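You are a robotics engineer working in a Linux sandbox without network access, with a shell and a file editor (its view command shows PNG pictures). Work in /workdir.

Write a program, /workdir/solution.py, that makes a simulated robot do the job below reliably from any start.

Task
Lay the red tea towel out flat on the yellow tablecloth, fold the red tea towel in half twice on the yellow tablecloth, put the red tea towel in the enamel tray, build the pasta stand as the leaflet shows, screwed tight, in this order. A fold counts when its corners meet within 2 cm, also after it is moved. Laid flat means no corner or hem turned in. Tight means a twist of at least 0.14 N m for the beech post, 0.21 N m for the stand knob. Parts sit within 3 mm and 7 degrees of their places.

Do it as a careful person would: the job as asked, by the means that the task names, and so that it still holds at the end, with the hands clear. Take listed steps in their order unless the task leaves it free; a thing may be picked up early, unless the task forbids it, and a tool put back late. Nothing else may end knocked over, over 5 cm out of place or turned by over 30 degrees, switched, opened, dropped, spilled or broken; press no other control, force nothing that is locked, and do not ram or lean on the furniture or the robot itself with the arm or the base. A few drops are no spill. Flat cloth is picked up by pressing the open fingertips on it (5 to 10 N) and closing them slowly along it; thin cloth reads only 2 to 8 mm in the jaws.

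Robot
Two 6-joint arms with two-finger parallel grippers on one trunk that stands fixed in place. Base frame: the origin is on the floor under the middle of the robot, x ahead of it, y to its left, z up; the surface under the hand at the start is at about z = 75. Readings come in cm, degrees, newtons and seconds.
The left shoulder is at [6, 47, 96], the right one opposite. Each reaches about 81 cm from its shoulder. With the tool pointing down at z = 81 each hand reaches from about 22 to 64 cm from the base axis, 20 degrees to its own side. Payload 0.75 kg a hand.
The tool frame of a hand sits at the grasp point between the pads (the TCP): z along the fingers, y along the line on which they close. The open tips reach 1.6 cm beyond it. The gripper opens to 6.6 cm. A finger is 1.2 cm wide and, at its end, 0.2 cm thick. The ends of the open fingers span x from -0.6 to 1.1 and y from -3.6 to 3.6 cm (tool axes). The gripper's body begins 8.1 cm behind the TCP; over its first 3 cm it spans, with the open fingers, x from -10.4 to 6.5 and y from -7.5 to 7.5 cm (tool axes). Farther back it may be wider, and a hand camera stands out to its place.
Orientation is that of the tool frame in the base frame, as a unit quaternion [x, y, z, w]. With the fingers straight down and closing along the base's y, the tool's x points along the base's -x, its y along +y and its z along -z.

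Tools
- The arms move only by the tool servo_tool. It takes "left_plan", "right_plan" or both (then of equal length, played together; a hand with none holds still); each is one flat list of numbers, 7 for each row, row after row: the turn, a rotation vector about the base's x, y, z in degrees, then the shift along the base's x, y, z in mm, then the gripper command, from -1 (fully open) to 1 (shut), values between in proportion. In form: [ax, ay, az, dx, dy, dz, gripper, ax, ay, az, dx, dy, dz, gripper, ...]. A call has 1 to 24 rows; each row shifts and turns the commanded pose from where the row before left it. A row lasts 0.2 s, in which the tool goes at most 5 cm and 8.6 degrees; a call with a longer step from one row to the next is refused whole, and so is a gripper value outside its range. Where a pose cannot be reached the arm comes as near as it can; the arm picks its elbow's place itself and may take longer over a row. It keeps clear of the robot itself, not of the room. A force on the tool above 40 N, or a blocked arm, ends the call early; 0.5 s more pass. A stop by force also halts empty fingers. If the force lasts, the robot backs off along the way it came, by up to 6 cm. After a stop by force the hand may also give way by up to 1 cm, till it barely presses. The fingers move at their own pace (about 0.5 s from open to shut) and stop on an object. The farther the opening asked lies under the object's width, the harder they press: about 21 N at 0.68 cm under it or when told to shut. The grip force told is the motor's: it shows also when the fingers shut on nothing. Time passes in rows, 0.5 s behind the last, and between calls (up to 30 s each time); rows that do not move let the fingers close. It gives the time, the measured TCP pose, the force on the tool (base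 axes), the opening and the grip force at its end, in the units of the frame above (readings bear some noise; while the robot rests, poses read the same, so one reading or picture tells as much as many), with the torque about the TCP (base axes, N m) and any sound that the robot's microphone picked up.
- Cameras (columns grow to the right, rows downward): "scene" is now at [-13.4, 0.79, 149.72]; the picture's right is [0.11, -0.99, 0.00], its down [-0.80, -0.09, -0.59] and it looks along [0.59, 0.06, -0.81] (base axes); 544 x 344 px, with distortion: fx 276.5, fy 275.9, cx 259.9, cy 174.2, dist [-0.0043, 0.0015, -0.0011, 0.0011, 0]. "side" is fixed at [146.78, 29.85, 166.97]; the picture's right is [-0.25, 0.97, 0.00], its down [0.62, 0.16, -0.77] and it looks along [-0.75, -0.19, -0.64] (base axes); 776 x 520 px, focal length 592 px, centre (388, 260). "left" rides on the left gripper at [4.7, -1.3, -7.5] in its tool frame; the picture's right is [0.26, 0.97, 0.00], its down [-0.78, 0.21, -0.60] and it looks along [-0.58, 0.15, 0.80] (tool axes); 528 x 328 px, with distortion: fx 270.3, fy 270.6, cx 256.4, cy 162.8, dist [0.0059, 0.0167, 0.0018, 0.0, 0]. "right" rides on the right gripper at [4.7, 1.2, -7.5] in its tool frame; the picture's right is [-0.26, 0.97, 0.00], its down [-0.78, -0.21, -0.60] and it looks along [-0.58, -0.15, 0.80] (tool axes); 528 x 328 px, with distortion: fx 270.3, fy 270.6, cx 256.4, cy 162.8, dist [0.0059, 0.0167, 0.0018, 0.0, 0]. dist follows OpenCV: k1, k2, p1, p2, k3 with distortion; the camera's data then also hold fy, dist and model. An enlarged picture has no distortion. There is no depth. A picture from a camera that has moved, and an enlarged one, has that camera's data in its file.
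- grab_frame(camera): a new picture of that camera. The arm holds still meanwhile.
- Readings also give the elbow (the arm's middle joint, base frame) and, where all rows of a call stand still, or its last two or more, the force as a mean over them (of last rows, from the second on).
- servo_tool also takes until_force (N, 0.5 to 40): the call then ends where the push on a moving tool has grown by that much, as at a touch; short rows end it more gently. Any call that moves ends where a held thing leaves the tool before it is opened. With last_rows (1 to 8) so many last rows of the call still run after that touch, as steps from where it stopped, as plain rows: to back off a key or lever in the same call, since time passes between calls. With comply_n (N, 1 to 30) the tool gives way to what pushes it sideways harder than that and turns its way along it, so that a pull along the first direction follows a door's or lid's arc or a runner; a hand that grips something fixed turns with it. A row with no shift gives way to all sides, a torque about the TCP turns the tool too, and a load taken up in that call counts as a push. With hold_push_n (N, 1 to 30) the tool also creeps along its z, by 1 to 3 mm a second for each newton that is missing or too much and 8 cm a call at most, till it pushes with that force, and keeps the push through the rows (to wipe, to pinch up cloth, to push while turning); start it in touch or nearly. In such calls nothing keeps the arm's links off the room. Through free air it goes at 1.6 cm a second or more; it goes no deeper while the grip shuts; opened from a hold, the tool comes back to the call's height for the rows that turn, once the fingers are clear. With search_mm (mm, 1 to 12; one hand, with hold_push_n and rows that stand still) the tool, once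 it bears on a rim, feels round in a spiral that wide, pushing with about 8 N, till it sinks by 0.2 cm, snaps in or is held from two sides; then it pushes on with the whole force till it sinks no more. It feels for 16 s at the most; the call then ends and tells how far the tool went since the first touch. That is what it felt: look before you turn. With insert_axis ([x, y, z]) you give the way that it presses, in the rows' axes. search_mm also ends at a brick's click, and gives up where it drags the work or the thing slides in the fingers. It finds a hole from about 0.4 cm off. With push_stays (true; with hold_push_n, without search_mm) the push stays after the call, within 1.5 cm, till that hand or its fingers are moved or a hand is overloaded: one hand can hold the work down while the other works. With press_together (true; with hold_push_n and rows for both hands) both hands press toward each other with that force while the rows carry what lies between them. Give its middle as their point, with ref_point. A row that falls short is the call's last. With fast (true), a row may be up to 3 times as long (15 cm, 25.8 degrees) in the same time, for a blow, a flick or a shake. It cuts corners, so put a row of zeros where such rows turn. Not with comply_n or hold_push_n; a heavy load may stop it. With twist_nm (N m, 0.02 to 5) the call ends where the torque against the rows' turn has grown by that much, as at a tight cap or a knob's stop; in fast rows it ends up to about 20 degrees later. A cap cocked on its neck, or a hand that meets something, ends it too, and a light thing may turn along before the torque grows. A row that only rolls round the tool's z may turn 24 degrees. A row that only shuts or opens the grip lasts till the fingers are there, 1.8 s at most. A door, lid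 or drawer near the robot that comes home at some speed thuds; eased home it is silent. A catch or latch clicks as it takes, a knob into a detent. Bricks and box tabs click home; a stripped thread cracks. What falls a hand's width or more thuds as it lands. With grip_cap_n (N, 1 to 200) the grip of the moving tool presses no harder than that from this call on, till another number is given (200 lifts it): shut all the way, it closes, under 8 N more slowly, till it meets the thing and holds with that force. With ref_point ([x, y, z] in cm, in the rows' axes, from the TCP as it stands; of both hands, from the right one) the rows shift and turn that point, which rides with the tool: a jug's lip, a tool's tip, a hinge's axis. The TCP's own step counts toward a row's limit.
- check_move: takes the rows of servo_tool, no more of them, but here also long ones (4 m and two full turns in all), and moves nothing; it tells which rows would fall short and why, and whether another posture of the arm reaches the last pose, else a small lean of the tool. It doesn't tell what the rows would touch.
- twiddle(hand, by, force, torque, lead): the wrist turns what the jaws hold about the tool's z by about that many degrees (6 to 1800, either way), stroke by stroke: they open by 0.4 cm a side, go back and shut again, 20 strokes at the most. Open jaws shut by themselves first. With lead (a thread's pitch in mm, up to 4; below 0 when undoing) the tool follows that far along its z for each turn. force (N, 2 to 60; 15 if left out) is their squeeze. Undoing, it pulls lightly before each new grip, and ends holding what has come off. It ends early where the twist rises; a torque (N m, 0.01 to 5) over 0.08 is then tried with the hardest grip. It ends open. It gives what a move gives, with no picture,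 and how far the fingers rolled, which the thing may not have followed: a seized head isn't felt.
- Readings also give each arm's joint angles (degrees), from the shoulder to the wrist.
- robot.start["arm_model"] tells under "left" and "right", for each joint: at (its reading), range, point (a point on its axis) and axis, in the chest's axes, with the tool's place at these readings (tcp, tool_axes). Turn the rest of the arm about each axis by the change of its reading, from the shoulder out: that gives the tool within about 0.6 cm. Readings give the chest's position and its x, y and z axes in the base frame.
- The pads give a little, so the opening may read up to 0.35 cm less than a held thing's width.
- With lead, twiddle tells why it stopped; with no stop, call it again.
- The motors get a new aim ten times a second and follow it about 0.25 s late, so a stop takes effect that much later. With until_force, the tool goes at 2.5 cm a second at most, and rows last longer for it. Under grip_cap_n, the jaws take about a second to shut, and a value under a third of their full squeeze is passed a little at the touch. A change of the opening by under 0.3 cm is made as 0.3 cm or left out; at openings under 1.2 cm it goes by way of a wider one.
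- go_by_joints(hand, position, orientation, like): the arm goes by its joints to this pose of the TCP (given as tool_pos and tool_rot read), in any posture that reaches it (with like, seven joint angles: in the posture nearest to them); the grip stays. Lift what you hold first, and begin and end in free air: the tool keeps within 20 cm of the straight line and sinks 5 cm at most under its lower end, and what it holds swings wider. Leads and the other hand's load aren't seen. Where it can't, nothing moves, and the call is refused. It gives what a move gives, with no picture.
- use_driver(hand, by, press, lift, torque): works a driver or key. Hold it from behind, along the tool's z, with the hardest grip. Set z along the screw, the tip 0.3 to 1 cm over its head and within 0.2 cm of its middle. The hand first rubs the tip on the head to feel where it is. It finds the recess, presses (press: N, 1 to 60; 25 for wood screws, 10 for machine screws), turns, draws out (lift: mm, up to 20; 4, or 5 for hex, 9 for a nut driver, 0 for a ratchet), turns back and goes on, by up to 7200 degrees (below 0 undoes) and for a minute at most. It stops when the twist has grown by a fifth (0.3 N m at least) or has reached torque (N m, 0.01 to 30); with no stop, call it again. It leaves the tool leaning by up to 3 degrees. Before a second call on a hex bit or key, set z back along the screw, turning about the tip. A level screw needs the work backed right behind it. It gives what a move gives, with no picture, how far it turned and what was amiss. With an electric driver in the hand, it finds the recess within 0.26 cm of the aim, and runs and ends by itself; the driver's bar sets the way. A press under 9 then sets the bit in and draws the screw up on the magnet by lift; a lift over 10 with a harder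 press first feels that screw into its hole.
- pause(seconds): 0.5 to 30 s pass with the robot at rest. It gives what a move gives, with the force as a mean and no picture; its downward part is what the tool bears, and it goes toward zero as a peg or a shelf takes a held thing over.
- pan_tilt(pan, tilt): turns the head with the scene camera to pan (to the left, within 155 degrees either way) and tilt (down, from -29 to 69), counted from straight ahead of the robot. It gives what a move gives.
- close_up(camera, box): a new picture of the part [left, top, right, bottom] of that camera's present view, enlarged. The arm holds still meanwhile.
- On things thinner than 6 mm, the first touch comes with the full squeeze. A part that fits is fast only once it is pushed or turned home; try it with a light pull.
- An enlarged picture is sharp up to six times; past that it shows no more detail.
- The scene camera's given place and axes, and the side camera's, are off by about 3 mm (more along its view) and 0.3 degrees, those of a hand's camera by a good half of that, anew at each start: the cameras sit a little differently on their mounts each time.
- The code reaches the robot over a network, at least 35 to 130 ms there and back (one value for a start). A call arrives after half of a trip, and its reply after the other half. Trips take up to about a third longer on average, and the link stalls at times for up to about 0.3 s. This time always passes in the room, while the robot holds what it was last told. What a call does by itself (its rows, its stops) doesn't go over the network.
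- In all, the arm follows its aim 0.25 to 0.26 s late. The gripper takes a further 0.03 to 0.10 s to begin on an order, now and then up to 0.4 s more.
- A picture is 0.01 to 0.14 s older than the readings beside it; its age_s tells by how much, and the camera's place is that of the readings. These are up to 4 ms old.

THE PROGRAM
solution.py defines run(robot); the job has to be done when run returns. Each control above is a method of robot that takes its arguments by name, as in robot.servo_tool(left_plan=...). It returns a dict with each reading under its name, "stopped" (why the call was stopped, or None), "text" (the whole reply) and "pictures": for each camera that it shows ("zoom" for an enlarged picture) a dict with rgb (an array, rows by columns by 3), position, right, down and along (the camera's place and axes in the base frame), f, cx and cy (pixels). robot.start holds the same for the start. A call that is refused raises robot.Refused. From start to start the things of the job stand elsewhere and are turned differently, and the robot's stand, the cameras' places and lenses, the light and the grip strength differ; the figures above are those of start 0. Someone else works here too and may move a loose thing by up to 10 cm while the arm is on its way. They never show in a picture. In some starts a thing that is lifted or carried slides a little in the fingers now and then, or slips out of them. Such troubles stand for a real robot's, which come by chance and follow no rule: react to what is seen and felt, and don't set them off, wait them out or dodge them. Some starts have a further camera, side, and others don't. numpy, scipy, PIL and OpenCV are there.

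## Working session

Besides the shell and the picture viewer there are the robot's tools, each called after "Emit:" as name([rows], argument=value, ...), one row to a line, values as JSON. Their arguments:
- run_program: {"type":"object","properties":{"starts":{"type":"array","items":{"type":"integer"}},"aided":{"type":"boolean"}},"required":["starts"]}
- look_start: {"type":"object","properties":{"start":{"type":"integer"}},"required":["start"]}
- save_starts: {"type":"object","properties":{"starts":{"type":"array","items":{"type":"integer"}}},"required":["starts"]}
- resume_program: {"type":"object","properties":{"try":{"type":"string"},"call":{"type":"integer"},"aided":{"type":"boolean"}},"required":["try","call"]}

Start 0 reads:
time_s: 0.0
left_tool_pos: [37.78, 29.58, 105.87]
left_tool_rot: [0.0, 1.0, 0.002, -0.005]
left_contact_force: [0.3, -0.1, 1.1]
left_moment: [0.01, 0.0, 0.01]
left_opening: 6.59
left_grasp_force: 0.0
left_joint angles: [28.7, 1.0, 0.0, 89.0, 0.1, 90.7, 28.6]
left_elbow: [11.69, 43.92, 125.91]
right_tool_pos: [34.76, -6.68, 101.93]
right_tool_rot: [-0.001, 1.0, -0.006, -0.004]
right_contact_force: [0.3, -0.2, -0.3]
right_moment: [-0.05, 0.01, 0.02]
right_opening: 6.59
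right_grasp_force: 0.1
right_joint angles: [54.5, 29.5, 0.0, 55.4, 0.1, 96.0, 54.3]
right_elbow: [17.61, -30.81, 119.19]
chest position: [0.0, 0.0, 96.02]
chest axes: [[1.0, 0.0, 0.0], [0.0, 1.0, 0.0], [0.0, 0.0, 1.0]]
head pan, tilt: [6.2, 53.7]
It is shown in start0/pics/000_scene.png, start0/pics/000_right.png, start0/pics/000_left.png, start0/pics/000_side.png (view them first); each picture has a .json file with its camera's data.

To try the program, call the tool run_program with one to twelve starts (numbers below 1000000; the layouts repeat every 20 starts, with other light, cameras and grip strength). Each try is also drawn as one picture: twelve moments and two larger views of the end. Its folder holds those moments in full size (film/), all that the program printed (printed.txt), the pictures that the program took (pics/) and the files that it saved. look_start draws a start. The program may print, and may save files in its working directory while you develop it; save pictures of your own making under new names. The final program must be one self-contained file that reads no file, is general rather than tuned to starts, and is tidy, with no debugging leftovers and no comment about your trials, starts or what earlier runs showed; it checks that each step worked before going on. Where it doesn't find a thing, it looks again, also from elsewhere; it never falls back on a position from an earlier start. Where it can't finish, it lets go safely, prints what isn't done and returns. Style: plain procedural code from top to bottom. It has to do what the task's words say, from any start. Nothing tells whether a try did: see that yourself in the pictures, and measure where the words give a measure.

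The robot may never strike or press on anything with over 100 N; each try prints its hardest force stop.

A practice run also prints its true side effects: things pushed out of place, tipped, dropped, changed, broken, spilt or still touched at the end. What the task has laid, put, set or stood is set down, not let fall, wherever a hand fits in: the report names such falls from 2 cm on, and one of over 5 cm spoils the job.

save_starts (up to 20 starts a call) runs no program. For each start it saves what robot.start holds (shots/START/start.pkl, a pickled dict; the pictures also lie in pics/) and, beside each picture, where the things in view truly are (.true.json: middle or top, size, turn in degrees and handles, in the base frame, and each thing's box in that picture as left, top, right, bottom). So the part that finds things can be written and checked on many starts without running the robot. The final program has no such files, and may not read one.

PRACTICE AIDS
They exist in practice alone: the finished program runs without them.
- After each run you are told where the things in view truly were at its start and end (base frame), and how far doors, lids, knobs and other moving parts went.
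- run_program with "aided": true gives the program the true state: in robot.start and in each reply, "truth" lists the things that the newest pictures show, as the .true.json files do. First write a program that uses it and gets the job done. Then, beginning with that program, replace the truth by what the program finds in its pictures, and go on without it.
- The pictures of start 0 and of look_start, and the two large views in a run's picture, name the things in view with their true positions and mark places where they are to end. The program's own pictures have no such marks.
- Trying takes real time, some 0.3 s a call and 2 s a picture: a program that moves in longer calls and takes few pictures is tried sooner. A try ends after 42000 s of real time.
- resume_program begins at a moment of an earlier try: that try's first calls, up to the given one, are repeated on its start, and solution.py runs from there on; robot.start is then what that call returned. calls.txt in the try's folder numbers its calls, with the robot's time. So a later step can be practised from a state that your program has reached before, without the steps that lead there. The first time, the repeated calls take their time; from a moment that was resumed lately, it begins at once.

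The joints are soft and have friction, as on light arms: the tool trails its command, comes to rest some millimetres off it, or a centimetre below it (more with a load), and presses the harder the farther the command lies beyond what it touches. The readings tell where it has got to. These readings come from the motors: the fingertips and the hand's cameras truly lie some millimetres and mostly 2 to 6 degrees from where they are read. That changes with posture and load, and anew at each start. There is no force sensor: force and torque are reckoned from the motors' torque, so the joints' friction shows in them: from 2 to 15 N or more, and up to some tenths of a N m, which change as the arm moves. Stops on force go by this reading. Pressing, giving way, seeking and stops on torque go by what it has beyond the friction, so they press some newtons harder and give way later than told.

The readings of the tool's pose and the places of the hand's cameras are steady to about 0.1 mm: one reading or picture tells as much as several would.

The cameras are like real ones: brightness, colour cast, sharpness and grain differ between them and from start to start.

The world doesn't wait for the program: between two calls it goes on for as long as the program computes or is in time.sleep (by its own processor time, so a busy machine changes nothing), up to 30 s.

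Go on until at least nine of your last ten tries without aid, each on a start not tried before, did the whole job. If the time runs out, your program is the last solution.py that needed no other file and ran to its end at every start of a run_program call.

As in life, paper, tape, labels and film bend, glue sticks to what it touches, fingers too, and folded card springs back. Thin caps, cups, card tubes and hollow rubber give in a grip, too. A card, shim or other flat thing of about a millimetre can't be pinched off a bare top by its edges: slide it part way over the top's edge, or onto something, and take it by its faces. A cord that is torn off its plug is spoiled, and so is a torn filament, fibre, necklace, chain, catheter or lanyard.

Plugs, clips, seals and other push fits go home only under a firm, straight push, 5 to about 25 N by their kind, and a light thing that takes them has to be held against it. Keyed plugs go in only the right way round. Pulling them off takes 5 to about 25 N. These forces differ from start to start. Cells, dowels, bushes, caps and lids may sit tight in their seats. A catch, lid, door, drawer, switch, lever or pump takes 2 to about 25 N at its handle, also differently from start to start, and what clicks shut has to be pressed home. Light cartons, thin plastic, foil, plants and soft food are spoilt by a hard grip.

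```bash
cd /workdir; ls -laR . | head -50; nproc; free -g; python3 -c "import cv2, numpy, scipy; print(cv2.__version__, numpy.__version__, scipy.__version__)"
```

```text
.:
total 16
drwxr-xr-x  4 agent agent 4096 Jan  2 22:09 .
drwxr-xr-x 22 root  root  4096 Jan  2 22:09 ..
drwxr-xr-x  2 agent agent 4096 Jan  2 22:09 pics
drwxr-xr-x  3 agent agent 4096 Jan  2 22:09 start0

./pics:
total 8
drwxr-xr-x 2 agent agent 4096 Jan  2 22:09 .
drwxr-xr-x 4 agent agent 4096 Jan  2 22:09 ..

./start0:
total 12
drwxr-xr-x 3 agent agent 4096 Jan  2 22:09 .
drwxr-xr-x 4 agent agent 4096 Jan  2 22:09 ..
drwxr-xr-x 2 agent agent 4096 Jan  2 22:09 pics

./start0/pics:
total 1420
drwxr-xr-x 2 agent agent   4096 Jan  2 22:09 .
drwxr-xr-x 3 agent agent   4096 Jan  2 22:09 ..
-rw-r--r-- 1 agent agent    270 Jan  1  1970 000_left.json
-rw-r--r-- 1 agent agent 237578 Jan  1  1970 000_left.png
-rw-r--r-- 1 agent agent    272 Jan  1  1970 000_right.json
-rw-r--r-- 1 agent agent 234720 Jan  1  1970 000_right.png
-rw-r--r-- 1 agent agent    273 Jan  1  1970 000_scene.json
-rw-r--r-- 1 agent agent 309846 Jan  1  1970 000_scene.png
-rw-r--r-- 1 agent agent    196 Jan  1  1970 000_side.json
-rw-r--r-- 1 agent agent 637768 Jan  1  1970 000_side.png
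2
               total        used        free      shared  buff/cache   available
Mem:               3           0           3           0           0           3
Swap:              0           0           0
4.12.0 2.3.5 1.16.1
```

View /workdir/start0/pics/000_scene.png

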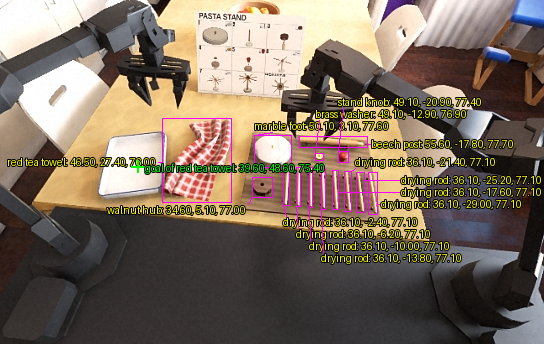

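View /workdir/start0/pics/000_side.png

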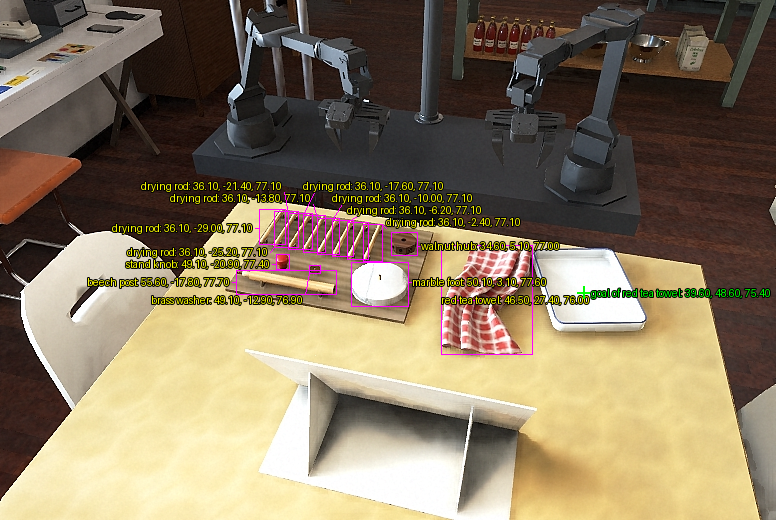

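View /workdir/start0/pics/000_left.png

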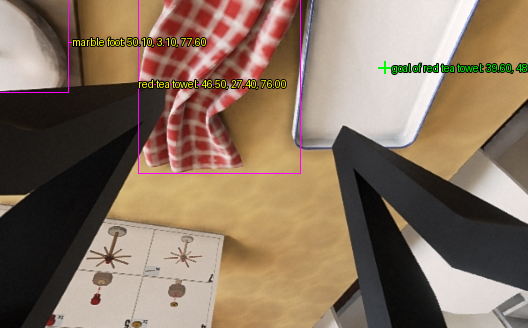

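View /workdir/start0/pics/000_right.png

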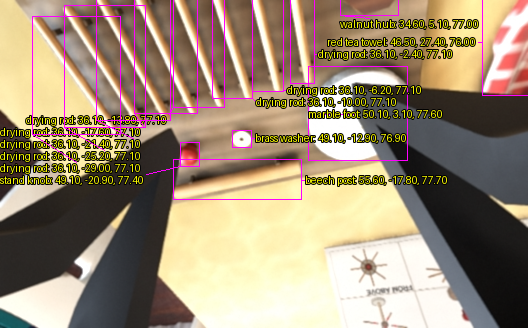

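Emit:
save_starts(starts=[0,1,2,3,4,5,6,7,8,9])

```text
shots/0: start.pkl, pics/000_scene.true.json, pics/000_right.true.json, pics/000_left.true.json, pics/000_side.true.json
shots/1: start.pkl, pics/000_scene.true.json, pics/000_right.true.json, pics/000_left.true.json, pics/000_side.true.json
shots/2: start.pkl, pics/000_scene.true.json, pics/000_right.true.json, pics/000_left.true.json, pics/000_side.true.json
shots/3: start.pkl, pics/000_scene.true.json, pics/000_right.true.json, pics/000_left.true.json, pics/000_side.true.json
shots/4: start.pkl, pics/000_scene.true.json, pics/000_right.true.json, pics/000_left.true.json, pics/000_side.true.json
shots/5: start.pkl, pics/000_scene.true.json, pics/000_right.true.json, pics/000_left.true.json, pics/000_side.true.json
shots/6: start.pkl, pics/000_scene.true.json, pics/000_right.true.json, pics/000_left.true.json, pics/000_side.true.json
shots/7: start.pkl, pics/000_scene.true.json, pics/000_right.true.json, pics/000_left.true.json, pics/000_side.true.json
shots/8: start.pkl, pics/000_scene.true.json, pics/000_right.true.json, pics/000_left.true.json, pics/000_side.true.json
shots/9: start.pkl, pics/000_scene.true.json, pics/000_right.true.json, pics/000_left.true.json, pics/000_side.true.json
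```

```bash
cd /workdir; cat start0/pics/*.json; ls -R shots | head -40
```

```text
{"position": [33.27, 28.41, 113.41], "right": [-0.2552, 0.9669, 0.0063], "down": [0.7828, 0.2027, 0.5883], "along": [0.5676, 0.1552, -0.8086], "f": 270.3, "cx": 256.4, "cy": 162.8, "fy": 270.6, "dist": [0.0059, 0.0167, 0.0018, 0.0, 0], "model": "radial", "age_s": 0.036}{"position": [30.22, -5.33, 109.62], "right": [0.2549, 0.9669, -0.0137], "down": [0.7816, -0.1977, 0.5916], "along": [0.5693, -0.1615, -0.8061], "f": 270.3, "cx": 256.4, "cy": 162.8, "fy": 270.6, "dist": [0.0059, 0.0167, 0.0018, 0.0, 0], "model": "radial", "age_s": 0.054}{"position": [-13.4, 0.79, 149.72], "right": [0.1074, -0.9942, 0.0], "down": [-0.8013, -0.0866, -0.592], "along": [0.5886, 0.0636, -0.8059], "f": 276.5, "cx": 259.9, "cy": 174.2, "fy": 275.9, "dist": [-0.0043, 0.0015, -0.0011, 0.0011, 0], "model": "radial", "age_s": 0.045}{"position": [146.78, 29.85, 166.97], "right": [-0.2457, 0.9693, 0.0], "down": [0.6177, 0.1566, -0.7707], "along": [-0.7471, -0.1894, -0.6372], "f": 591.7, "cx": 388.0, "cy": 260.0, "age_s": 0.05}shots:
0
1
2
3
4
5
6
7
8
9

shots/0:
pics
start.pkl

shots/0/pics:
000_left.json
000_left.png
000_left.true.json
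000_right.json
000_right.png
000_right.true.json
000_scene.json
000_scene.png
000_scene.true.json
000_side.json
000_side.png
000_side.true.json

shots/1:
pics
start.pkl

shots/1/pics:
000_left.json
000_left.png
000_left.true.json
000_right.json
000_right.png
```

```bash
cd /workdir; cat shots/0/pics/000_scene.true.json; echo; python3 -c "
import pickle
d=pickle.load(open('shots/0/start.pkl','rb'))
for k,v in d.items():
    if k=='pictures':
        for kk,vv in v.items(): print(kk,{a:(b if a!='rgb' else b.shape) for a,b in vv.items()})
    else: print(k,':',v)
"
```

```text
{"time_s": 0.0, "things": [{"name": "red tea towel", "centre": [46.5, 27.4, 76.0], "corners": [[64.1, 20.2, 75.1], [61.5, 36.3, 75.1], [29.7, 35.8, 77.9], [28.4, 21.3, 75.1]], "top_z": 78.5, "own_corners": [[29.7, 34.5, 75.1], [28.4, 21.3, 75.1], [63.8, 21.8, 75.1], [61.5, 36.3, 75.1]], "lies_open": 0.51, "box": [162, 118, 231, 202]}, {"name": "yellow tablecloth", "top": [58.6, 16.1, 75.0], "size": [119.0, 72.0], "yaw": -90.0}, {"name": "towel tray", "top": [39.6, 48.6, 75.4], "size": [18.9, 24.4], "yaw": -75.0}, {"name": "marble foot", "centre": [50.1, 3.1, 77.6], "size": [13.0, 13.0, 3.4], "yaw": -90.0, "tilt": 0, "foot_top_z": [75.9, 79.3], "box": [254, 135, 291, 167]}, {"name": "walnut hub", "centre": [34.6, 5.1, 77.0], "size": [5.9, 5.9, 2.2], "yaw": -90.0, "tilt": 0, "foot_top_z": [75.9, 78.1], "box": [252, 177, 272, 197]}, {"name": "brass washer", "centre": [49.1, -12.9, 76.9], "size": [2.6, 2.6, 0.4], "yaw": -90.0, "tilt": 0, "foot_top_z": [76.7, 77.1], "box": [315, 153, 323, 160]}, {"name": "drying rod", "centre": [36.1, -2.4, 77.1], "size": [1.0, 1.0, 14.5], "yaw": -90.0, "tilt": 90, "foot_top_z": [76.5, 77.6], "box": [283, 166, 289, 205]}, {"name": "drying rod", "centre": [36.1, -6.2, 77.1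], "size": [1.0, 1.0, 14.5], "yaw": -90.0, "tilt": 90, "foot_top_z": [76.5, 77.6], "box": [296, 167, 300, 206]}, {"name": "drying rod", "centre": [36.1, -10.0, 77.1], "size": [1.0, 1.0, 14.5], "yaw": -90.0, "tilt": 90, "foot_top_z": [76.5, 77.6], "box": [309, 167, 312, 207]}, {"name": "drying rod", "centre": [36.1, -13.8, 77.1], "size": [1.0, 1.0, 14.5], "yaw": -90.0, "tilt": 90, "foot_top_z": [76.5, 77.6], "box": [321, 169, 325, 209]}, {"name": "drying rod", "centre": [36.1, -17.6, 77.1], "size": [1.0, 1.0, 14.5], "yaw": -90.0, "tilt": 90, "foot_top_z": [76.5, 77.6], "box": [332, 170, 338, 209]}, {"name": "drying rod", "centre": [36.1, -21.4, 77.1], "size": [1.0, 1.0, 14.5], "yaw": -90.0, "tilt": 90, "foot_top_z": [76.5, 77.6], "box": [344, 171, 351, 211]}, {"name": "drying rod", "centre": [36.1, -25.2, 77.1], "size": [1.0, 1.0, 14.5], "yaw": -90.0, "tilt": 90, "foot_top_z": [76.5, 77.6], "box": [356, 172, 364, 212]}, {"name": "drying rod", "centre": [36.1, -29.0, 77.1], "size": [1.0, 1.0, 14.5], "yaw": -90.0, "tilt": 90, "foot_top_z": [76.5, 77.6], "box": [368, 172, 377, 214]}, {"name": "beech post", "centre": [55.6, -17.8, 77.7], "size": [2.2, 2.2, 23.7], "yaw": 0.0, "tilt": 90, "foot_top_z": [76.6, 78.8], "box": [299, 136, 367, 147]}, {"name": "stand knob", "centre": [49.1, -20.9, 77.4], "size": [3.0, 3.0, 3.1], "yaw": -90.0, "tilt": 0, "foot_top_z": [75.9, 79.0], "box": [338, 151, 348, 162]}]}
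stopped : None
text : time_s: 0.0
left_tool_pos: [37.78, 29.58, 105.87]
left_tool_rot: [0.0, 1.0, 0.002, -0.005]
left_contact_force: [0.3, -0.1, 1.1]
left_moment: [0.01, 0.0, 0.01]
left_opening: 6.59
left_grasp_force: 0.0
left_joint angles: [28.7, 1.0, 0.0, 89.0, 0.1, 90.7, 28.6]
left_elbow: [11.69, 43.92, 125.91]
right_tool_pos: [34.76, -6.68, 101.93]
right_tool_rot: [-0.001, 1.0, -0.006, -0.004]
right_contact_force: [0.3, -0.2, -0.3]
right_moment: [-0.05, 0.01, 0.02]
right_opening: 6.59
right_grasp_force: 0.1
right_joint angles: [54.5, 29.5, 0.0, 55.4, 0.1, 96.0, 54.3]
right_elbow: [17.61, -30.81, 119.19]
chest position: [0.0, 0.0, 96.02]
chest axes: [[1.0, 0.0, 0.0], [0.0, 1.0, 0.0], [0.0, 0.0, 1.0]]
head pan, tilt: [6.2, 53.7]
time_s : 0.0
left_tool_pos : [37.78, 29.58, 105.87]
left_tool_rot : [0.0, 1.0, 0.002, -0.005]
left_contact_force : [0.3, -0.1, 1.1]
left_moment : [0.01, 0.0, 0.01]
left_opening : 6.59
left_grasp_force : 0.0
left_joint angles : [28.7, 1.0, 0.0, 89.0, 0.1, 90.7, 28.6]
left_elbow : [11.69, 43.92, 125.91]
right_tool_pos : [34.76, -6.68, 101.93]
right_tool_rot : [-0.001, 1.0, -0.006, -0.004]
right_contact_force : [0.3, -0.2, -0.3]
right_moment : [-0.05, 0.01, 0.02]
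right_opening : 6.59
right_grasp_force : 0.1
right_joint angles : [54.5, 29.5, 0.0, 55.4, 0.1, 96.0, 54.3]
right_elbow : [17.61, -30.81, 119.19]
chest position : [0.0, 0.0, 96.02]
chest axes : [[1.0, 0.0, 0.0], [0.0, 1.0, 0.0], [0.0, 0.0, 1.0]]
head pan, tilt : [6.2, 53.7]
scene {'position': array([-13.4 ,   0.79, 149.72]), 'right': array([ 0.1074, -0.9942,  0.    ]), 'down': array([-0.8013, -0.0866, -0.592 ]), 'along': array([ 0.5886,  0.0636, -0.8059]), 'f': 276.5, 'cx': 259.9, 'cy': 174.2, 'fy': 275.9, 'dist': array([-0.0043,  0.0015, -0.0011,  0.0011,  0.    ]), 'model': 'radial', 'age_s': 0.045, 'rgb': (344, 544, 3)}
right {'position': array([ 30.22,  -5.33, 109.62]), 'right': array([ 0.2549,  0.9669, -0.0137]), 'down': array([ 0.7816, -0.1977,  0.5916]), 'along': array([ 0.5693, -0.1615, -0.8061]), 'f': 270.3, 'cx': 256.4, 'cy': 162.8, 'fy': 270.6, 'dist': array([0.0059, 0.0167, 0.0018, 0.    , 0.    ]), 'model': 'radial', 'age_s': 0.054, 'rgb': (328, 528, 3)}
left {'position': array([ 33.27,  28.41, 113.41]), 'right': array([-0.2552,  0.9669,  0.0063]), 'down': array([0.7828, 0.2027, 0.5883]), 'along': array([ 0.5676,  0.1552, -0.8086]), 'f': 270.3, 'cx': 256.4, 'cy': 162.8, 'fy': 270.6, 'dist': array([0.0059, 0.0167, 0.0018, 0.    , 0.    ]), 'model': 'radial', 'age_s': 0.036, 'rgb': (328, 528, 3)}
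side {'position': array([146.78,  29.85, 166.97]), 'right': array([-0.2457,  0.9693,  0.    ]), 'down': array([ 0.6177,  0.1566, -0.7707]), 'along': array([-0.7471, -0.1894, -0.6372]), 'f': 591.7, 'cx': 388.0, 'cy': 260.0, 'age_s': 0.05, 'rgb': (520, 776, 3)}
arm_model : {'left': {'at': [28.67, 1.0, 0.0, 89.05, 0.14, 90.66, 28.62], 'range': [[-175.0, 175.0], [-104.0, 70.0], [0.0, 0.0], [2.0, 178.0], [-175.0, 175.0], [-105.0, 126.0], [-175.0, 175.0]], 'point': [[6.0, 47.0, -4.8], [6.0, 47.0, 0.0], [6.0, 47.0, 0.0], [11.69, 43.89, 29.89], [29.23, 34.3, 29.87], [38.01, 29.5, 29.86], [37.88, 29.54, 19.39]], 'axis': [[0.0, 0.0, -1.0], [0.4797, 0.8774, 0.0], [0.0, 0.0, 0.0], [0.4797, 0.8774, 0.0], [-0.8774, 0.4797, 0.0009], [0.4797, 0.8774, -0.0024], [0.012, -0.0039, 0.9999]], 'slides': [False, False, False, False, False, False, False], 'tcp': [37.78, 29.58, 9.89], 'tool_axes': [[-0.9999, 0.0, 0.0112], [0.0001, 1.0, 0.0039], [-0.0112, 0.0039, -0.9999]]}, 'right': {'at': [54.47, 29.45, 0.0, 55.37, 0.09, 96.04, 54.33], 'range': [[-175.0, 175.0], [-104.0, 70.0], [0.0, 0.0], [2.0, 178.0], [-175.0, 175.0], [-105.0, 126.0], [-175.0, 175.0]], 'point': [[6.0, -47.0, -4.81], [6.0, -47.0, 0.0], [6.0, -47.0, 0.0], [17.59, -30.77, 23.19], [29.16, -14.56, 25.0], [34.95, -6.46, 25.9], [34.84, -6.58, 15.43]], 'axis': [[0.0, 0.0, 1.0], [-0.8138, 0.5811, 0.0], [0.0, 0.0, 0.0], [-0.8138, 0.5811, 0.0], [0.5787, 0.8105, 0.0902], [-0.8139, 0.581, 0.0015], [-0.01, -0.0114, -0.9999]], 'slides': [False, False, False, False, False, False, False], 'tcp': [34.75, -6.69, 5.93], 'tool_axes': [[-1.0, -0.0019, 0.0093], [-0.002, 0.9999, -0.0114], [-0.0092, -0.0114, -0.9999]]}}
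```

```bash
cd /workdir; mkdir -p tmp; python3 -c "
from PIL import Image
ims=[Image.open(f'shots/{i}/pics/000_scene.png') for i in range(10)]
W,H=ims[0].size
M=Image.new('RGB',(W*3,H*4))
for i,im in enumerate(ims): M.paste(im,((i%3)*W,(i//3)*H))
M.save('tmp/m.png')
"; ls shots/*/pics | grep side.png | wc -l
```

```text
10
```

View /workdir/tmp/m.png

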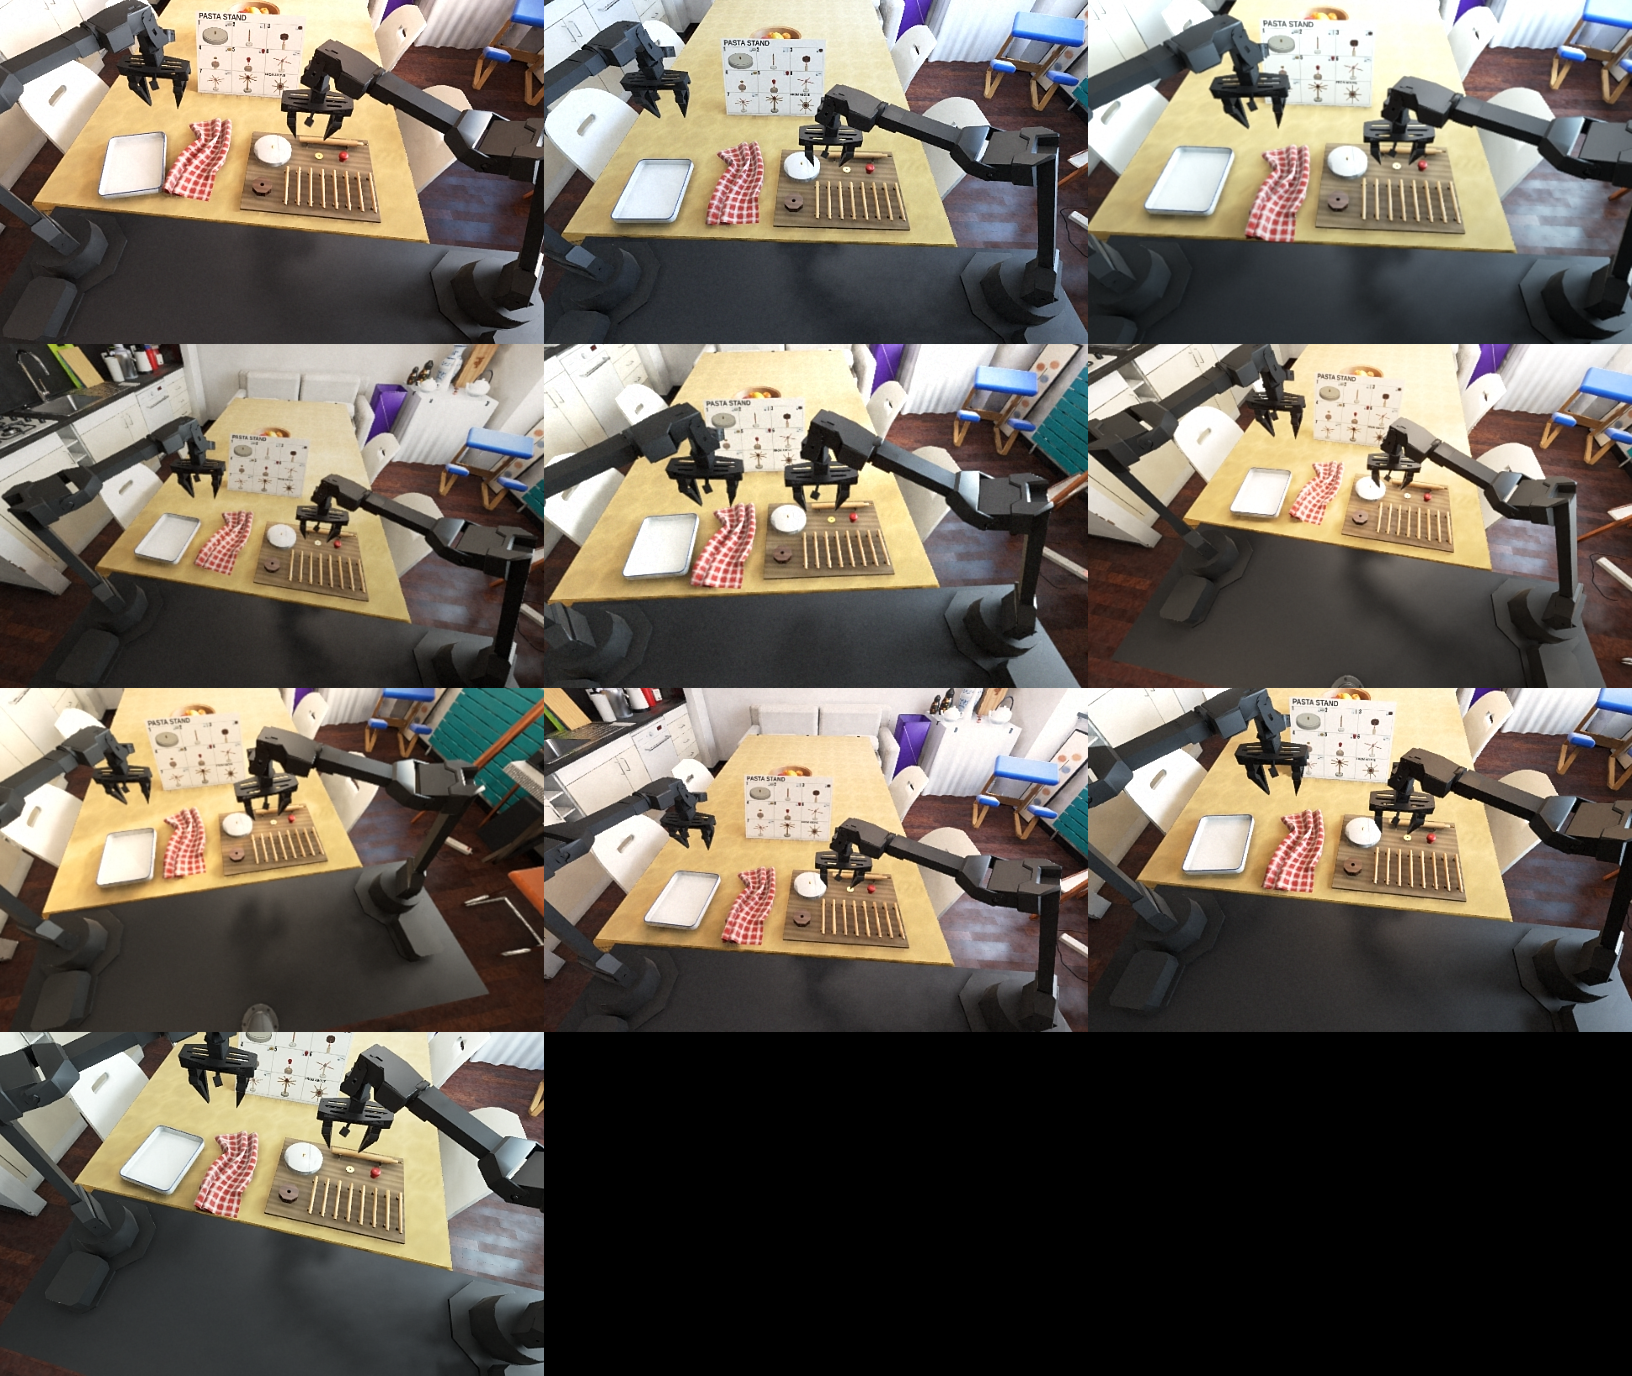

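```bash
cd /workdir; python3 -c "
import json,pickle
for i in range(10):
    t=json.load(open(f'shots/{i}/pics/000_side.true.json'))['things']
    d=pickle.load(open(f'shots/{i}/start.pkl','rb'))
    print('--',i,d['left_tool_pos'],d['right_tool_pos'],d['head pan, tilt'],d['pictures']['scene']['position'],d['pictures']['scene']['f'],d['pictures']['left']['f'],d['pictures']['left']['rgb'].shape,d['chest position'], d['arm_model']['left']['point'][1])
    n=0
    for o in t:
        if o['name']=='drying rod':
            n+=1
            if n not in(1,8): continue
        print('  ',o['name'],o.get('centre',o.get('top')),o.get('size'),o.get('yaw'),o.get('own_corners',''),o.get('lies_open',''))
"
cat > solution.py <<'E'
import numpy as np
def run(robot):
    r=robot.servo_tool(left_plan=[0,0,0,0,20,5,-1]*8, right_plan=[0,0,0,0,-40,5,-1]*8)
    print(r['text'], list(r['pictures']))
    r=robot.close_up(camera='scene',box=[190,5,310,100])
    print(r['text'], {k:{a:(b if a!='rgb' else b.shape) for a,b in v.items()} for k,v in r['pictures'].items()})
    for b in ([195,15,250,60],[250,15,305,60],[195,50,250,95],[250,50,305,95],[235,120,390,225],[235,125,315,205],[290,125,380,175],[275,160,335,210],[330,160,390,220],[90,110,240,215]):
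        robot.close_up(camera='scene',box=b)
    for b in ([220,190,430,330],[340,210,430,320],[230,240,350,305],[250,200,330,255],[420,230,660,370]):
        robot.close_up(camera='side',box=b)
E
```

```text
-- 0 [37.78, 29.58, 105.87] [34.76, -6.68, 101.93] [6.2, 53.7] [-13.4    0.79 149.72] 276.5 270.3 (328, 528, 3) [0.0, 0.0, 96.02] [6.0, 47.0, 0.0]
   red tea towel [46.5, 27.4, 76.0] None None [[29.7, 34.5, 75.1], [28.4, 21.3, 75.1], [63.8, 21.8, 75.1], [61.5, 36.3, 75.1]] 0.51
   yellow tablecloth [58.6, 16.1, 75.0] [119.0, 72.0] -90.0  
   towel tray [39.6, 48.6, 75.4] [18.9, 24.4] -75.0  
   marble foot [50.1, 3.1, 77.6] [13.0, 13.0, 3.4] -90.0  
   walnut hub [34.6, 5.1, 77.0] [5.9, 5.9, 2.2] -90.0  
   brass washer [49.1, -12.9, 76.9] [2.6, 2.6, 0.4] -90.0  
   drying rod [36.1, -2.4, 77.1] [1.0, 1.0, 14.5] -90.0  
   drying rod [36.1, -29.0, 77.1] [1.0, 1.0, 14.5] -90.0  
   beech post [55.6, -17.8, 77.7] [2.2, 2.2, 23.7] 0.0  
   stand knob [49.1, -20.9, 77.4] [3.0, 3.0, 3.1] -90.0  
-- 1 [43.09, 37.23, 105.97] [34.94, -5.27, 97.41] [1.9, 50.7] [-13.07   0.26 150.12] 269.5 270.3 (328, 528, 3) [-0.0, 0.01, 96.0] [6.0, 47.0, 0.0]
   red tea towel [44.4, 25.1, 75.9] None None [[26.8, 29.2, 75.1], [27.8, 15.8, 75.1], [62.3, 22.8, 75.1], [57.6, 36.5, 75.1]] 0.52
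   yellow tablecloth [58.6, 16.1, 75.0] [119.0, 72.0] -90.0  
   towel tray [38.9, 52.2, 75.4] [18.9, 24.4] -88.0  
   marble foot [50.1, 3.1, 77.6] [13.0, 13.0, 3.4] -90.0  
   walnut hub [34.6, 5.1, 77.0] [5.9, 5.9, 2.2] -90.0  
   brass washer [49.1, -12.9, 76.9] [2.6, 2.6, 0.4] -90.0  
   drying rod [36.1, -2.4, 77.1] [1.0, 1.0, 14.5] -90.0  
   drying rod [36.1, -29.0, 77.1] [1.0, 1.0, 14.5] -90.0  
   beech post [55.6, -17.8, 77.7] [2.2, 2.2, 23.7] 0.0  
   stand knob [49.1, -20.9, 77.4] [3.0, 3.0, 3.1] -90.0  
-- 2 [35.78, 21.74, 106.3] [34.04, -9.39, 97.47] [2.6, 51.6] [-13.15   0.35 150.  ] 296.8 270.3 (328, 528, 3) [-0.01, -0.02, 96.0] [6.0, 47.0, 0.0]
   red tea towel [39.4, 23.3, 76.2] None None [[22.1, 29.7, 75.1], [22.0, 16.5, 75.1], [56.8, 18.7, 75.1], [54.0, 33.0, 75.1]] 0.48
   yellow tablecloth [58.6, 16.1, 75.0] [119.0, 72.0] -90.0  
   towel tray [41.1, 51.1, 75.4] [18.9, 24.4] -90.0  
   marble foot [50.1, 3.1, 77.6] [13.0, 13.0, 3.4] -90.0  
   walnut hub [34.6, 5.1, 77.0] [5.9, 5.9, 2.2] -90.0  
   brass washer [49.1, -12.9, 76.9] [2.6, 2.6, 0.4] -90.0  
   drying rod [36.1, -2.4, 77.1] [1.0, 1.0, 14.5] -90.0  
   drying rod [36.1, -29.0, 77.1] [1.0, 1.0, 14.5] -90.0  
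   beech post [55.6, -17.8, 77.7] [2.2, 2.2, 23.7] 0.0  
   stand knob [49.1, -20.9, 77.4] [3.0, 3.0, 3.1] -90.0  
-- 3 [35.66, 27.34, 109.24] [34.47, -7.91, 97.46] [10.4, 45.4] [-12.73   1.46 150.85] 215.6 270.3 (328, 528, 3) [0.02, 0.0, 95.99] [6.0, 47.0, 0.0]
   red tea towel [46.3, 26.5, 75.9] None None [[29.9, 33.9, 75.1], [28.1, 20.8, 75.1], [63.4, 20.1, 75.1], [61.7, 34.9, 75.1]] 0.51
   yellow tablecloth [58.6, 16.1, 75.0] [119.0, 72.0] -90.0  
   towel tray [41.3, 52.3, 75.4] [18.9, 24.4] -93.0  
   marble foot [50.1, 3.1, 77.6] [13.0, 13.0, 3.4] -90.0  
   walnut hub [34.6, 5.1, 77.0] [5.9, 5.9, 2.2] -90.0  
   brass washer [49.1, -12.9, 76.9] [2.6, 2.6, 0.4] -90.0  
   drying rod [36.1, -2.4, 77.1] [1.0, 1.0, 14.5] -90.0  
   drying rod [36.1, -29.0, 77.1] [1.0, 1.0, 14.5] -90.0  
   beech post [55.6, -17.8, 77.7] [2.2, 2.2, 23.7] 0.0  
   stand knob [49.1, -20.9, 77.4] [3.0, 3.0, 3.1] -90.0  
-- 4 [30.31, 18.4, 107.5] [28.51, -5.5, 106.7] [-2.5, 49.3] [-12.95  -0.33 150.3 ] 258.4 270.3 (328, 528, 3) [0.01, -0.01, 95.99] [6.0, 47.0, 0.0]
   red tea towel [41.8, 24.1, 75.9] None None [[25.4, 31.3, 75.1], [23.8, 18.0, 75.1], [59.0, 18.5, 75.1], [56.8, 32.9, 75.1]] 0.52
   yellow tablecloth [58.6, 16.1, 75.0] [119.0, 72.0] -90.0  
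   towel tray [40.9, 46.1, 75.4] [18.9, 24.4] -87.0  
   marble foot [50.1, 3.1, 77.6] [13.0, 13.0, 3.4] -90.0  
   walnut hub [34.6, 5.1, 77.0] [5.9, 5.9, 2.2] -90.0  
   brass washer [49.1, -12.9, 76.9] [2.6, 2.6, 0.4] -90.0  
   drying rod [36.1, -2.4, 77.1] [1.0, 1.0, 14.5] -90.0  
   drying rod [36.1, -29.0, 77.1] [1.0, 1.0, 14.5] -90.0  
   beech post [55.6, -17.8, 77.7] [2.2, 2.2, 23.7] 0.0  
   stand knob [49.1, -20.9, 77.4] [3.0, 3.0, 3.1] -90.0  
-- 5 [39.0, 30.24, 109.23] [35.2, -3.45, 97.38] [10.2, 56.5] [-13.75   1.25 149.38] 219.7 270.3 (328, 528, 3) [-0.01, 0.01, 96.01] [6.0, 47.0, 0.0]
   red tea towel [47.1, 25.1, 76.2] None None [[30.8, 33.2, 75.1], [29.1, 20.2, 75.1], [63.6, 18.9, 75.1], [62.8, 33.0, 75.1]] 0.48
   yellow tablecloth [58.6, 16.1, 75.0] [119.0, 72.0] -90.0  
   towel tray [40.6, 48.4, 75.4] [18.9, 24.4] -86.0  
   marble foot [50.1, 3.1, 77.6] [13.0, 13.0, 3.4] -90.0  
   walnut hub [34.6, 5.1, 77.0] [5.9, 5.9, 2.2] -90.0  
   brass washer [49.1, -12.9, 76.9] [2.6, 2.6, 0.4] -90.0  
   drying rod [36.1, -2.4, 77.1] [1.0, 1.0, 14.5] -90.0  
   drying rod [36.1, -29.0, 77.1] [1.0, 1.0, 14.5] -90.0  
   beech post [55.6, -17.8, 77.7] [2.2, 2.2, 23.7] 0.0  
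   stand knob [49.1, -20.9, 77.4] [3.0, 3.0, 3.1] -90.0  
-- 6 [45.4, 29.51, 100.68] [27.23, -10.0, 106.14] [-9.6, 58.3] [-13.94  -1.14 149.15] 215.1 270.3 (328, 528, 3) [-0.0, 0.01, 96.0] [6.0, 47.0, 0.0]
   red tea towel [46.7, 21.2, 75.9] None None [[29.3, 26.4, 75.1], [29.5, 13.0, 75.1], [64.4, 17.7, 75.1], [60.4, 31.8, 75.1]] 0.51
   yellow tablecloth [58.6, 11.1, 75.0] [119.0, 72.0] -90.0  
   towel tray [41.5, 43.1, 75.4] [18.9, 24.4] -89.0  
   marble foot [50.1, -1.9, 77.6] [13.0, 13.0, 3.4] -90.0  
   walnut hub [34.6, 0.1, 77.0] [5.9, 5.9, 2.2] -90.0  
   brass washer [49.1, -17.9, 76.9] [2.6, 2.6, 0.4] -90.0  
   drying rod [36.1, -7.4, 77.1] [1.0, 1.0, 14.5] -90.0  
   drying rod [36.1, -34.0, 77.1] [1.0, 1.0, 14.5] -90.0  
   beech post [55.6, -22.8, 77.7] [2.2, 2.2, 23.7] 0.0  
   stand knob [49.1, -25.9, 77.4] [3.0, 3.0, 3.1] -90.0  
-- 7 [43.14, 38.81, 102.38] [34.69, -6.82, 97.46] [4.0, 44.3] [-12.53   0.57 151.  ] 240.1 270.3 (328, 528, 3) [-0.0, 0.02, 96.0] [6.0, 47.0, 0.0]
   red tea towel [41.6, 25.1, 76.1] None None [[24.3, 31.3, 75.1], [24.4, 18.0, 75.1], [59.0, 20.9, 75.1], [56.0, 35.0, 75.1]] 0.49
   yellow tablecloth [58.6, 16.1, 75.0] [119.0, 72.0] -90.0  
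   towel tray [40.8, 50.9, 75.4] [18.9, 24.4] -93.0  
   marble foot [50.1, 3.1, 77.6] [13.0, 13.0, 3.4] -90.0  
   walnut hub [34.6, 5.1, 77.0] [5.9, 5.9, 2.2] -90.0  
   brass washer [49.1, -12.9, 76.9] [2.6, 2.6, 0.4] -90.0  
   drying rod [36.1, -2.4, 77.1] [1.0, 1.0, 14.5] -90.0  
   drying rod [36.1, -29.0, 77.1] [1.0, 1.0, 14.5] -90.0  
   beech post [55.6, -17.8, 77.7] [2.2, 2.2, 23.7] 0.0  
   stand knob [49.1, -20.9, 77.4] [3.0, 3.0, 3.1] -90.0  
-- 8 [35.01, 22.92, 107.46] [34.75, -6.63, 97.43] [6.9, 55.3] [-13.57   0.86 149.53] 262.7 270.3 (328, 528, 3) [-0.01, -0.02, 95.98] [6.0, 47.0, 0.0]
   red tea towel [41.6, 25.3, 75.9] None None [[24.1, 30.5, 75.1], [24.5, 17.0, 75.1], [59.3, 22.1, 75.1], [55.5, 35.9, 75.1]] 0.52
   yellow tablecloth [58.6, 16.1, 75.0] [119.0, 72.0] -90.0  
   towel tray [39.6, 52.8, 75.4] [18.9, 24.4] -81.0  
   marble foot [50.1, 3.1, 77.6] [13.0, 13.0, 3.4] -90.0  
   walnut hub [34.6, 5.1, 77.0] [5.9, 5.9, 2.2] -90.0  
   brass washer [49.1, -12.9, 76.9] [2.6, 2.6, 0.4] -90.0  
   drying rod [36.1, -2.4, 77.1] [1.0, 1.0, 14.5] -90.0  
   drying rod [36.1, -29.0, 77.1] [1.0, 1.0, 14.5] -90.0  
   beech post [55.6, -17.8, 77.7] [2.2, 2.2, 23.7] 0.0  
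   stand knob [49.1, -20.9, 77.4] [3.0, 3.0, 3.1] -90.0  
-- 9 [34.6, 23.49, 109.06] [34.94, -5.8, 101.62] [14.3, 59.2] [-14.15   1.67 149.05] 272.9 270.3 (328, 528, 3) [0.01, -0.01, 96.0] [6.0, 47.0, 0.0]
   red tea towel [40.1, 26.7, 76.1] None None [[22.6, 31.7, 75.1], [23.0, 18.9, 75.1], [57.8, 23.0, 75.1], [54.2, 37.1, 75.1]] 0.49
   yellow tablecloth [58.6, 16.1, 75.0] [119.0, 72.0] -90.0  
   towel tray [38.7, 49.9, 75.4] [18.9, 24.4] -98.0  
   marble foot [50.1, 3.1, 77.6] [13.0, 13.0, 3.4] -90.0  
   walnut hub [34.6, 5.1, 77.0] [5.9, 5.9, 2.2] -90.0  
   brass washer [49.1, -12.9, 76.9] [2.6, 2.6, 0.4] -90.0  
   drying rod [36.1, -2.4, 77.1] [1.0, 1.0, 14.5] -90.0  
   drying rod [36.1, -29.0, 77.1] [1.0, 1.0, 14.5] -90.0  
   beech post [55.6, -17.8, 77.7] [2.2, 2.2, 23.7] 0.0  
   stand knob [49.1, -20.9, 77.4] [3.0, 3.0, 3.1] -90.0  
```

Emit:
run_program(starts=[0])

```text
start 0: the program ran to its end; ended at 4 s after 17 calls; force stops 0; side effects: none; picture: runs/002_start0/film.png
truly, at the start (base frame, cm): red tea towel middle [46.5, 27.4, 76.0], its own corners [[29.7, 34.5, 75.1], [28.4, 21.3, 75.1], [63.8, 21.8, 75.1], [61.5, 36.3, 75.1]], 51% lying open; yellow tablecloth top [58.6, 16.1, 75.0], turned -90.0 degrees; towel tray top [39.6, 48.6, 75.4], turned -75.0 degrees; marble foot middle [50.1, 3.1, 77.6], turned -90.0 degrees; walnut hub middle [34.6, 5.1, 77.0], turned -90.0 degrees; brass washer middle [49.1, -12.9, 76.9], turned -90.0 degrees; drying rod middle [36.1, -2.4, 77.1], turned -90.0 degrees; drying rod middle [36.1, -6.2, 77.1], turned -90.0 degrees; drying rod middle [36.1, -10.0, 77.1], turned -90.0 degrees; drying rod middle [36.1, -13.8, 77.1], turned -90.0 degrees; drying rod middle [36.1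, -17.6, 77.1], turned -90.0 degrees; drying rod middle [36.1, -21.4, 77.1], turned -90.0 degrees; drying rod middle [36.1, -25.2, 77.1], turned -90.0 degrees; drying rod middle [36.1, -29.0, 77.1], turned -90.0 degrees; beech post middle [55.6, -17.8, 77.7], turned 0.0 degrees; stand knob middle [49.1, -20.9, 77.4], turned -90.0 degrees
truly, at the end (base frame, cm): red tea towel middle [46.5, 27.4, 76.0], its own corners [[29.7, 34.5, 75.1], [28.4, 21.3, 75.1], [63.8, 21.8, 75.1], [61.5, 36.3, 75.1]], 51% lying open; yellow tablecloth top [58.6, 16.1, 75.0], turned -90.0 degrees; towel tray top [39.6, 48.6, 75.4], turned -75.0 degrees; marble foot middle [50.1, 3.1, 77.6], turned -90.0 degrees; walnut hub middle [34.6, 5.1, 77.0], turned -90.0 degrees; brass washer middle [49.1, -12.9, 76.9], turned -90.0 degrees; drying rod middle [36.1, -2.4, 77.1], turned -90.0 degrees; drying rod middle [36.1, -6.2, 77.1], turned -90.0 degrees; drying rod middle [36.1, -10.0, 77.1], turned -90.0 degrees; drying rod middle [36.1, -13.8, 77.1], turned -90.0 degrees; drying rod middle [36.1, -17.6, 77.1], turned -90.0 degrees; drying rod middle [36.1, -21.4, 77.1], turned -90.0 degrees; drying rod middle [36.1, -25.2, 77.1], turned -90.0 degrees; drying rod middle [36.1, -29.0, 77.1], turned -90.0 degrees; beech post middle [55.6, -17.8, 77.7], turned 0.0 degrees; stand knob middle [49.1, -20.9, 77.4], turned -90.0 degrees
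time_s: 2.2
left_tool_pos: [37.97, 45.26, 109.01]
left_tool_rot: [0.0, 1.0, 0.001, -0.017]
left_contact_force: [0.8, -0.8, -3.0]
left_moment: [0.03, -0.15, 0.06]
left_opening: 6.59
left_grasp_force: 0.0
left_joint angles: [3.1, -5.9, 0.0, 91.1, 0.0, 96.8, 3.0]
left_elbow: [8.79, 46.8, 126.48]
right_tool_pos: [35.19, -38.7, 106.39]
right_tool_rot: [-0.002, 1.0, 0.001, -0.007]
right_contact_force: [5.4, 1.0, 2.2]
right_moment: [0.06, -0.2, 0.03]
right_opening: 6.59
right_grasp_force: 0.1
right_joint angles: [15.7, -10.0, 0.0, 100.4, 0.3, 90.4, 15.5]
right_elbow: [6.6, -46.81, 126.59]
left joints allow a turn about the tool's z of: [170.0, -170.0]
right joints allow a turn about the tool's z of: [160.0, -190.0]
chest position: [0.0, 0.0, 96.02]
chest axes: [[1.0, 0.0, 0.0], [0.0, 1.0, 0.0], [0.0, 0.0, 1.0]]
head pan, tilt: [6.2, 53.7] []
3.63 times; it has an f, cx and cy of its own {'zoom': {'position': array([-13.4 ,   0.79, 149.72]), 'right': array([ 0.1074, -0.9942,  0.    ]), 'down': array([-0.8013, -0.0866, -0.592 ]), 'along': array([ 0.5886,  0.0636, -0.8059]), 'f': 1003.3, 'cx': 308.3, 'cy': 615.0, 'age_s': 0.04, 'rgb': (346, 544, 3)}}
```

```bash
cd /workdir; ls -R runs/002_start0; cat runs/002_start0/calls.txt
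cat > tmp/mont.py <<'E'
import sys
from PIL import Image, ImageDraw
import os
def mont(files,out,cols=3,W=None,label=True):
    ims=[Image.open(f).convert('RGB') for f in files]
    if W is None: W=max(i.size[0] for i in ims)
    ims=[i.resize((W,int(i.size[1]*W/i.size[0])),Image.LANCZOS) for i in ims]
    H=max(i.size[1] for i in ims)
    rows=(len(ims)+cols-1)//cols
    M=Image.new('RGB',(W*cols,H*rows))
    d=ImageDraw.Draw(M)
    for i,im in enumerate(ims):
        M.paste(im,((i%cols)*W,(i//cols)*H))
        if label:
            x,y=(i%cols)*W,(i//cols)*H
            t=os.path.basename(files[i])[:-4]
            d.rectangle([x,y,x+6*len(t)+4,y+11],fill=(0,0,0))
            d.text((x+2,y),t,fill=(0,255,0))
    M.save(out)
if __name__=='__main__':
    cols=int(sys.argv[1]);W=int(sys.argv[2]) or None
    mont(sys.argv[3:],'/workdir/tmp/m.png',cols,W)
E
python3 tmp/mont.py 2 800 runs/002_start0/pics/00[2-5]*zoom.png
```

```text
runs/002_start0:
calls.txt
film
film.png
pics
printed.txt
solution.py

runs/002_start0/film:
00_0s.png
01_0s.png
02_0s.png
03_0s.png
04_0s.png
05_0s.png
06_4s.png
07_4s.png
08_4s.png
09_4s.png
10_4s.png
11_4s.png

runs/002_start0/pics:
000_left.json
000_left.png
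000_right.json
000_right.png
000_scene.json
000_scene.png
000_side.json
000_side.png
002_zoom.json
002_zoom.png
003_zoom.json
003_zoom.png
004_zoom.json
004_zoom.png
005_zoom.json
005_zoom.png
006_zoom.json
006_zoom.png
007_zoom.json
007_zoom.png
008_zoom.json
008_zoom.png
009_zoom.json
009_zoom.png
010_zoom.json
010_zoom.png
011_zoom.json
011_zoom.png
012_zoom.json
012_zoom.png
013_zoom.json
013_zoom.png
014_zoom.json
014_zoom.png
015_zoom.json
015_zoom.png
016_zoom.json
016_zoom.png
017_zoom.json
017_zoom.png
1 2.2 s servo_tool
2 2.5 s close_up
3 2.6 s close_up
4 2.7 s close_up
5 2.8 s close_up
6 2.9 s close_up
7 3.0 s close_up
8 3.0 s close_up
9 3.1 s close_up
10 3.2 s close_up
11 3.3 s close_up
12 3.4 s close_up
13 3.5 s close_up
14 3.6 s close_up
15 3.7 s close_up
16 3.9 s close_up
17 4.0 s close_up
```

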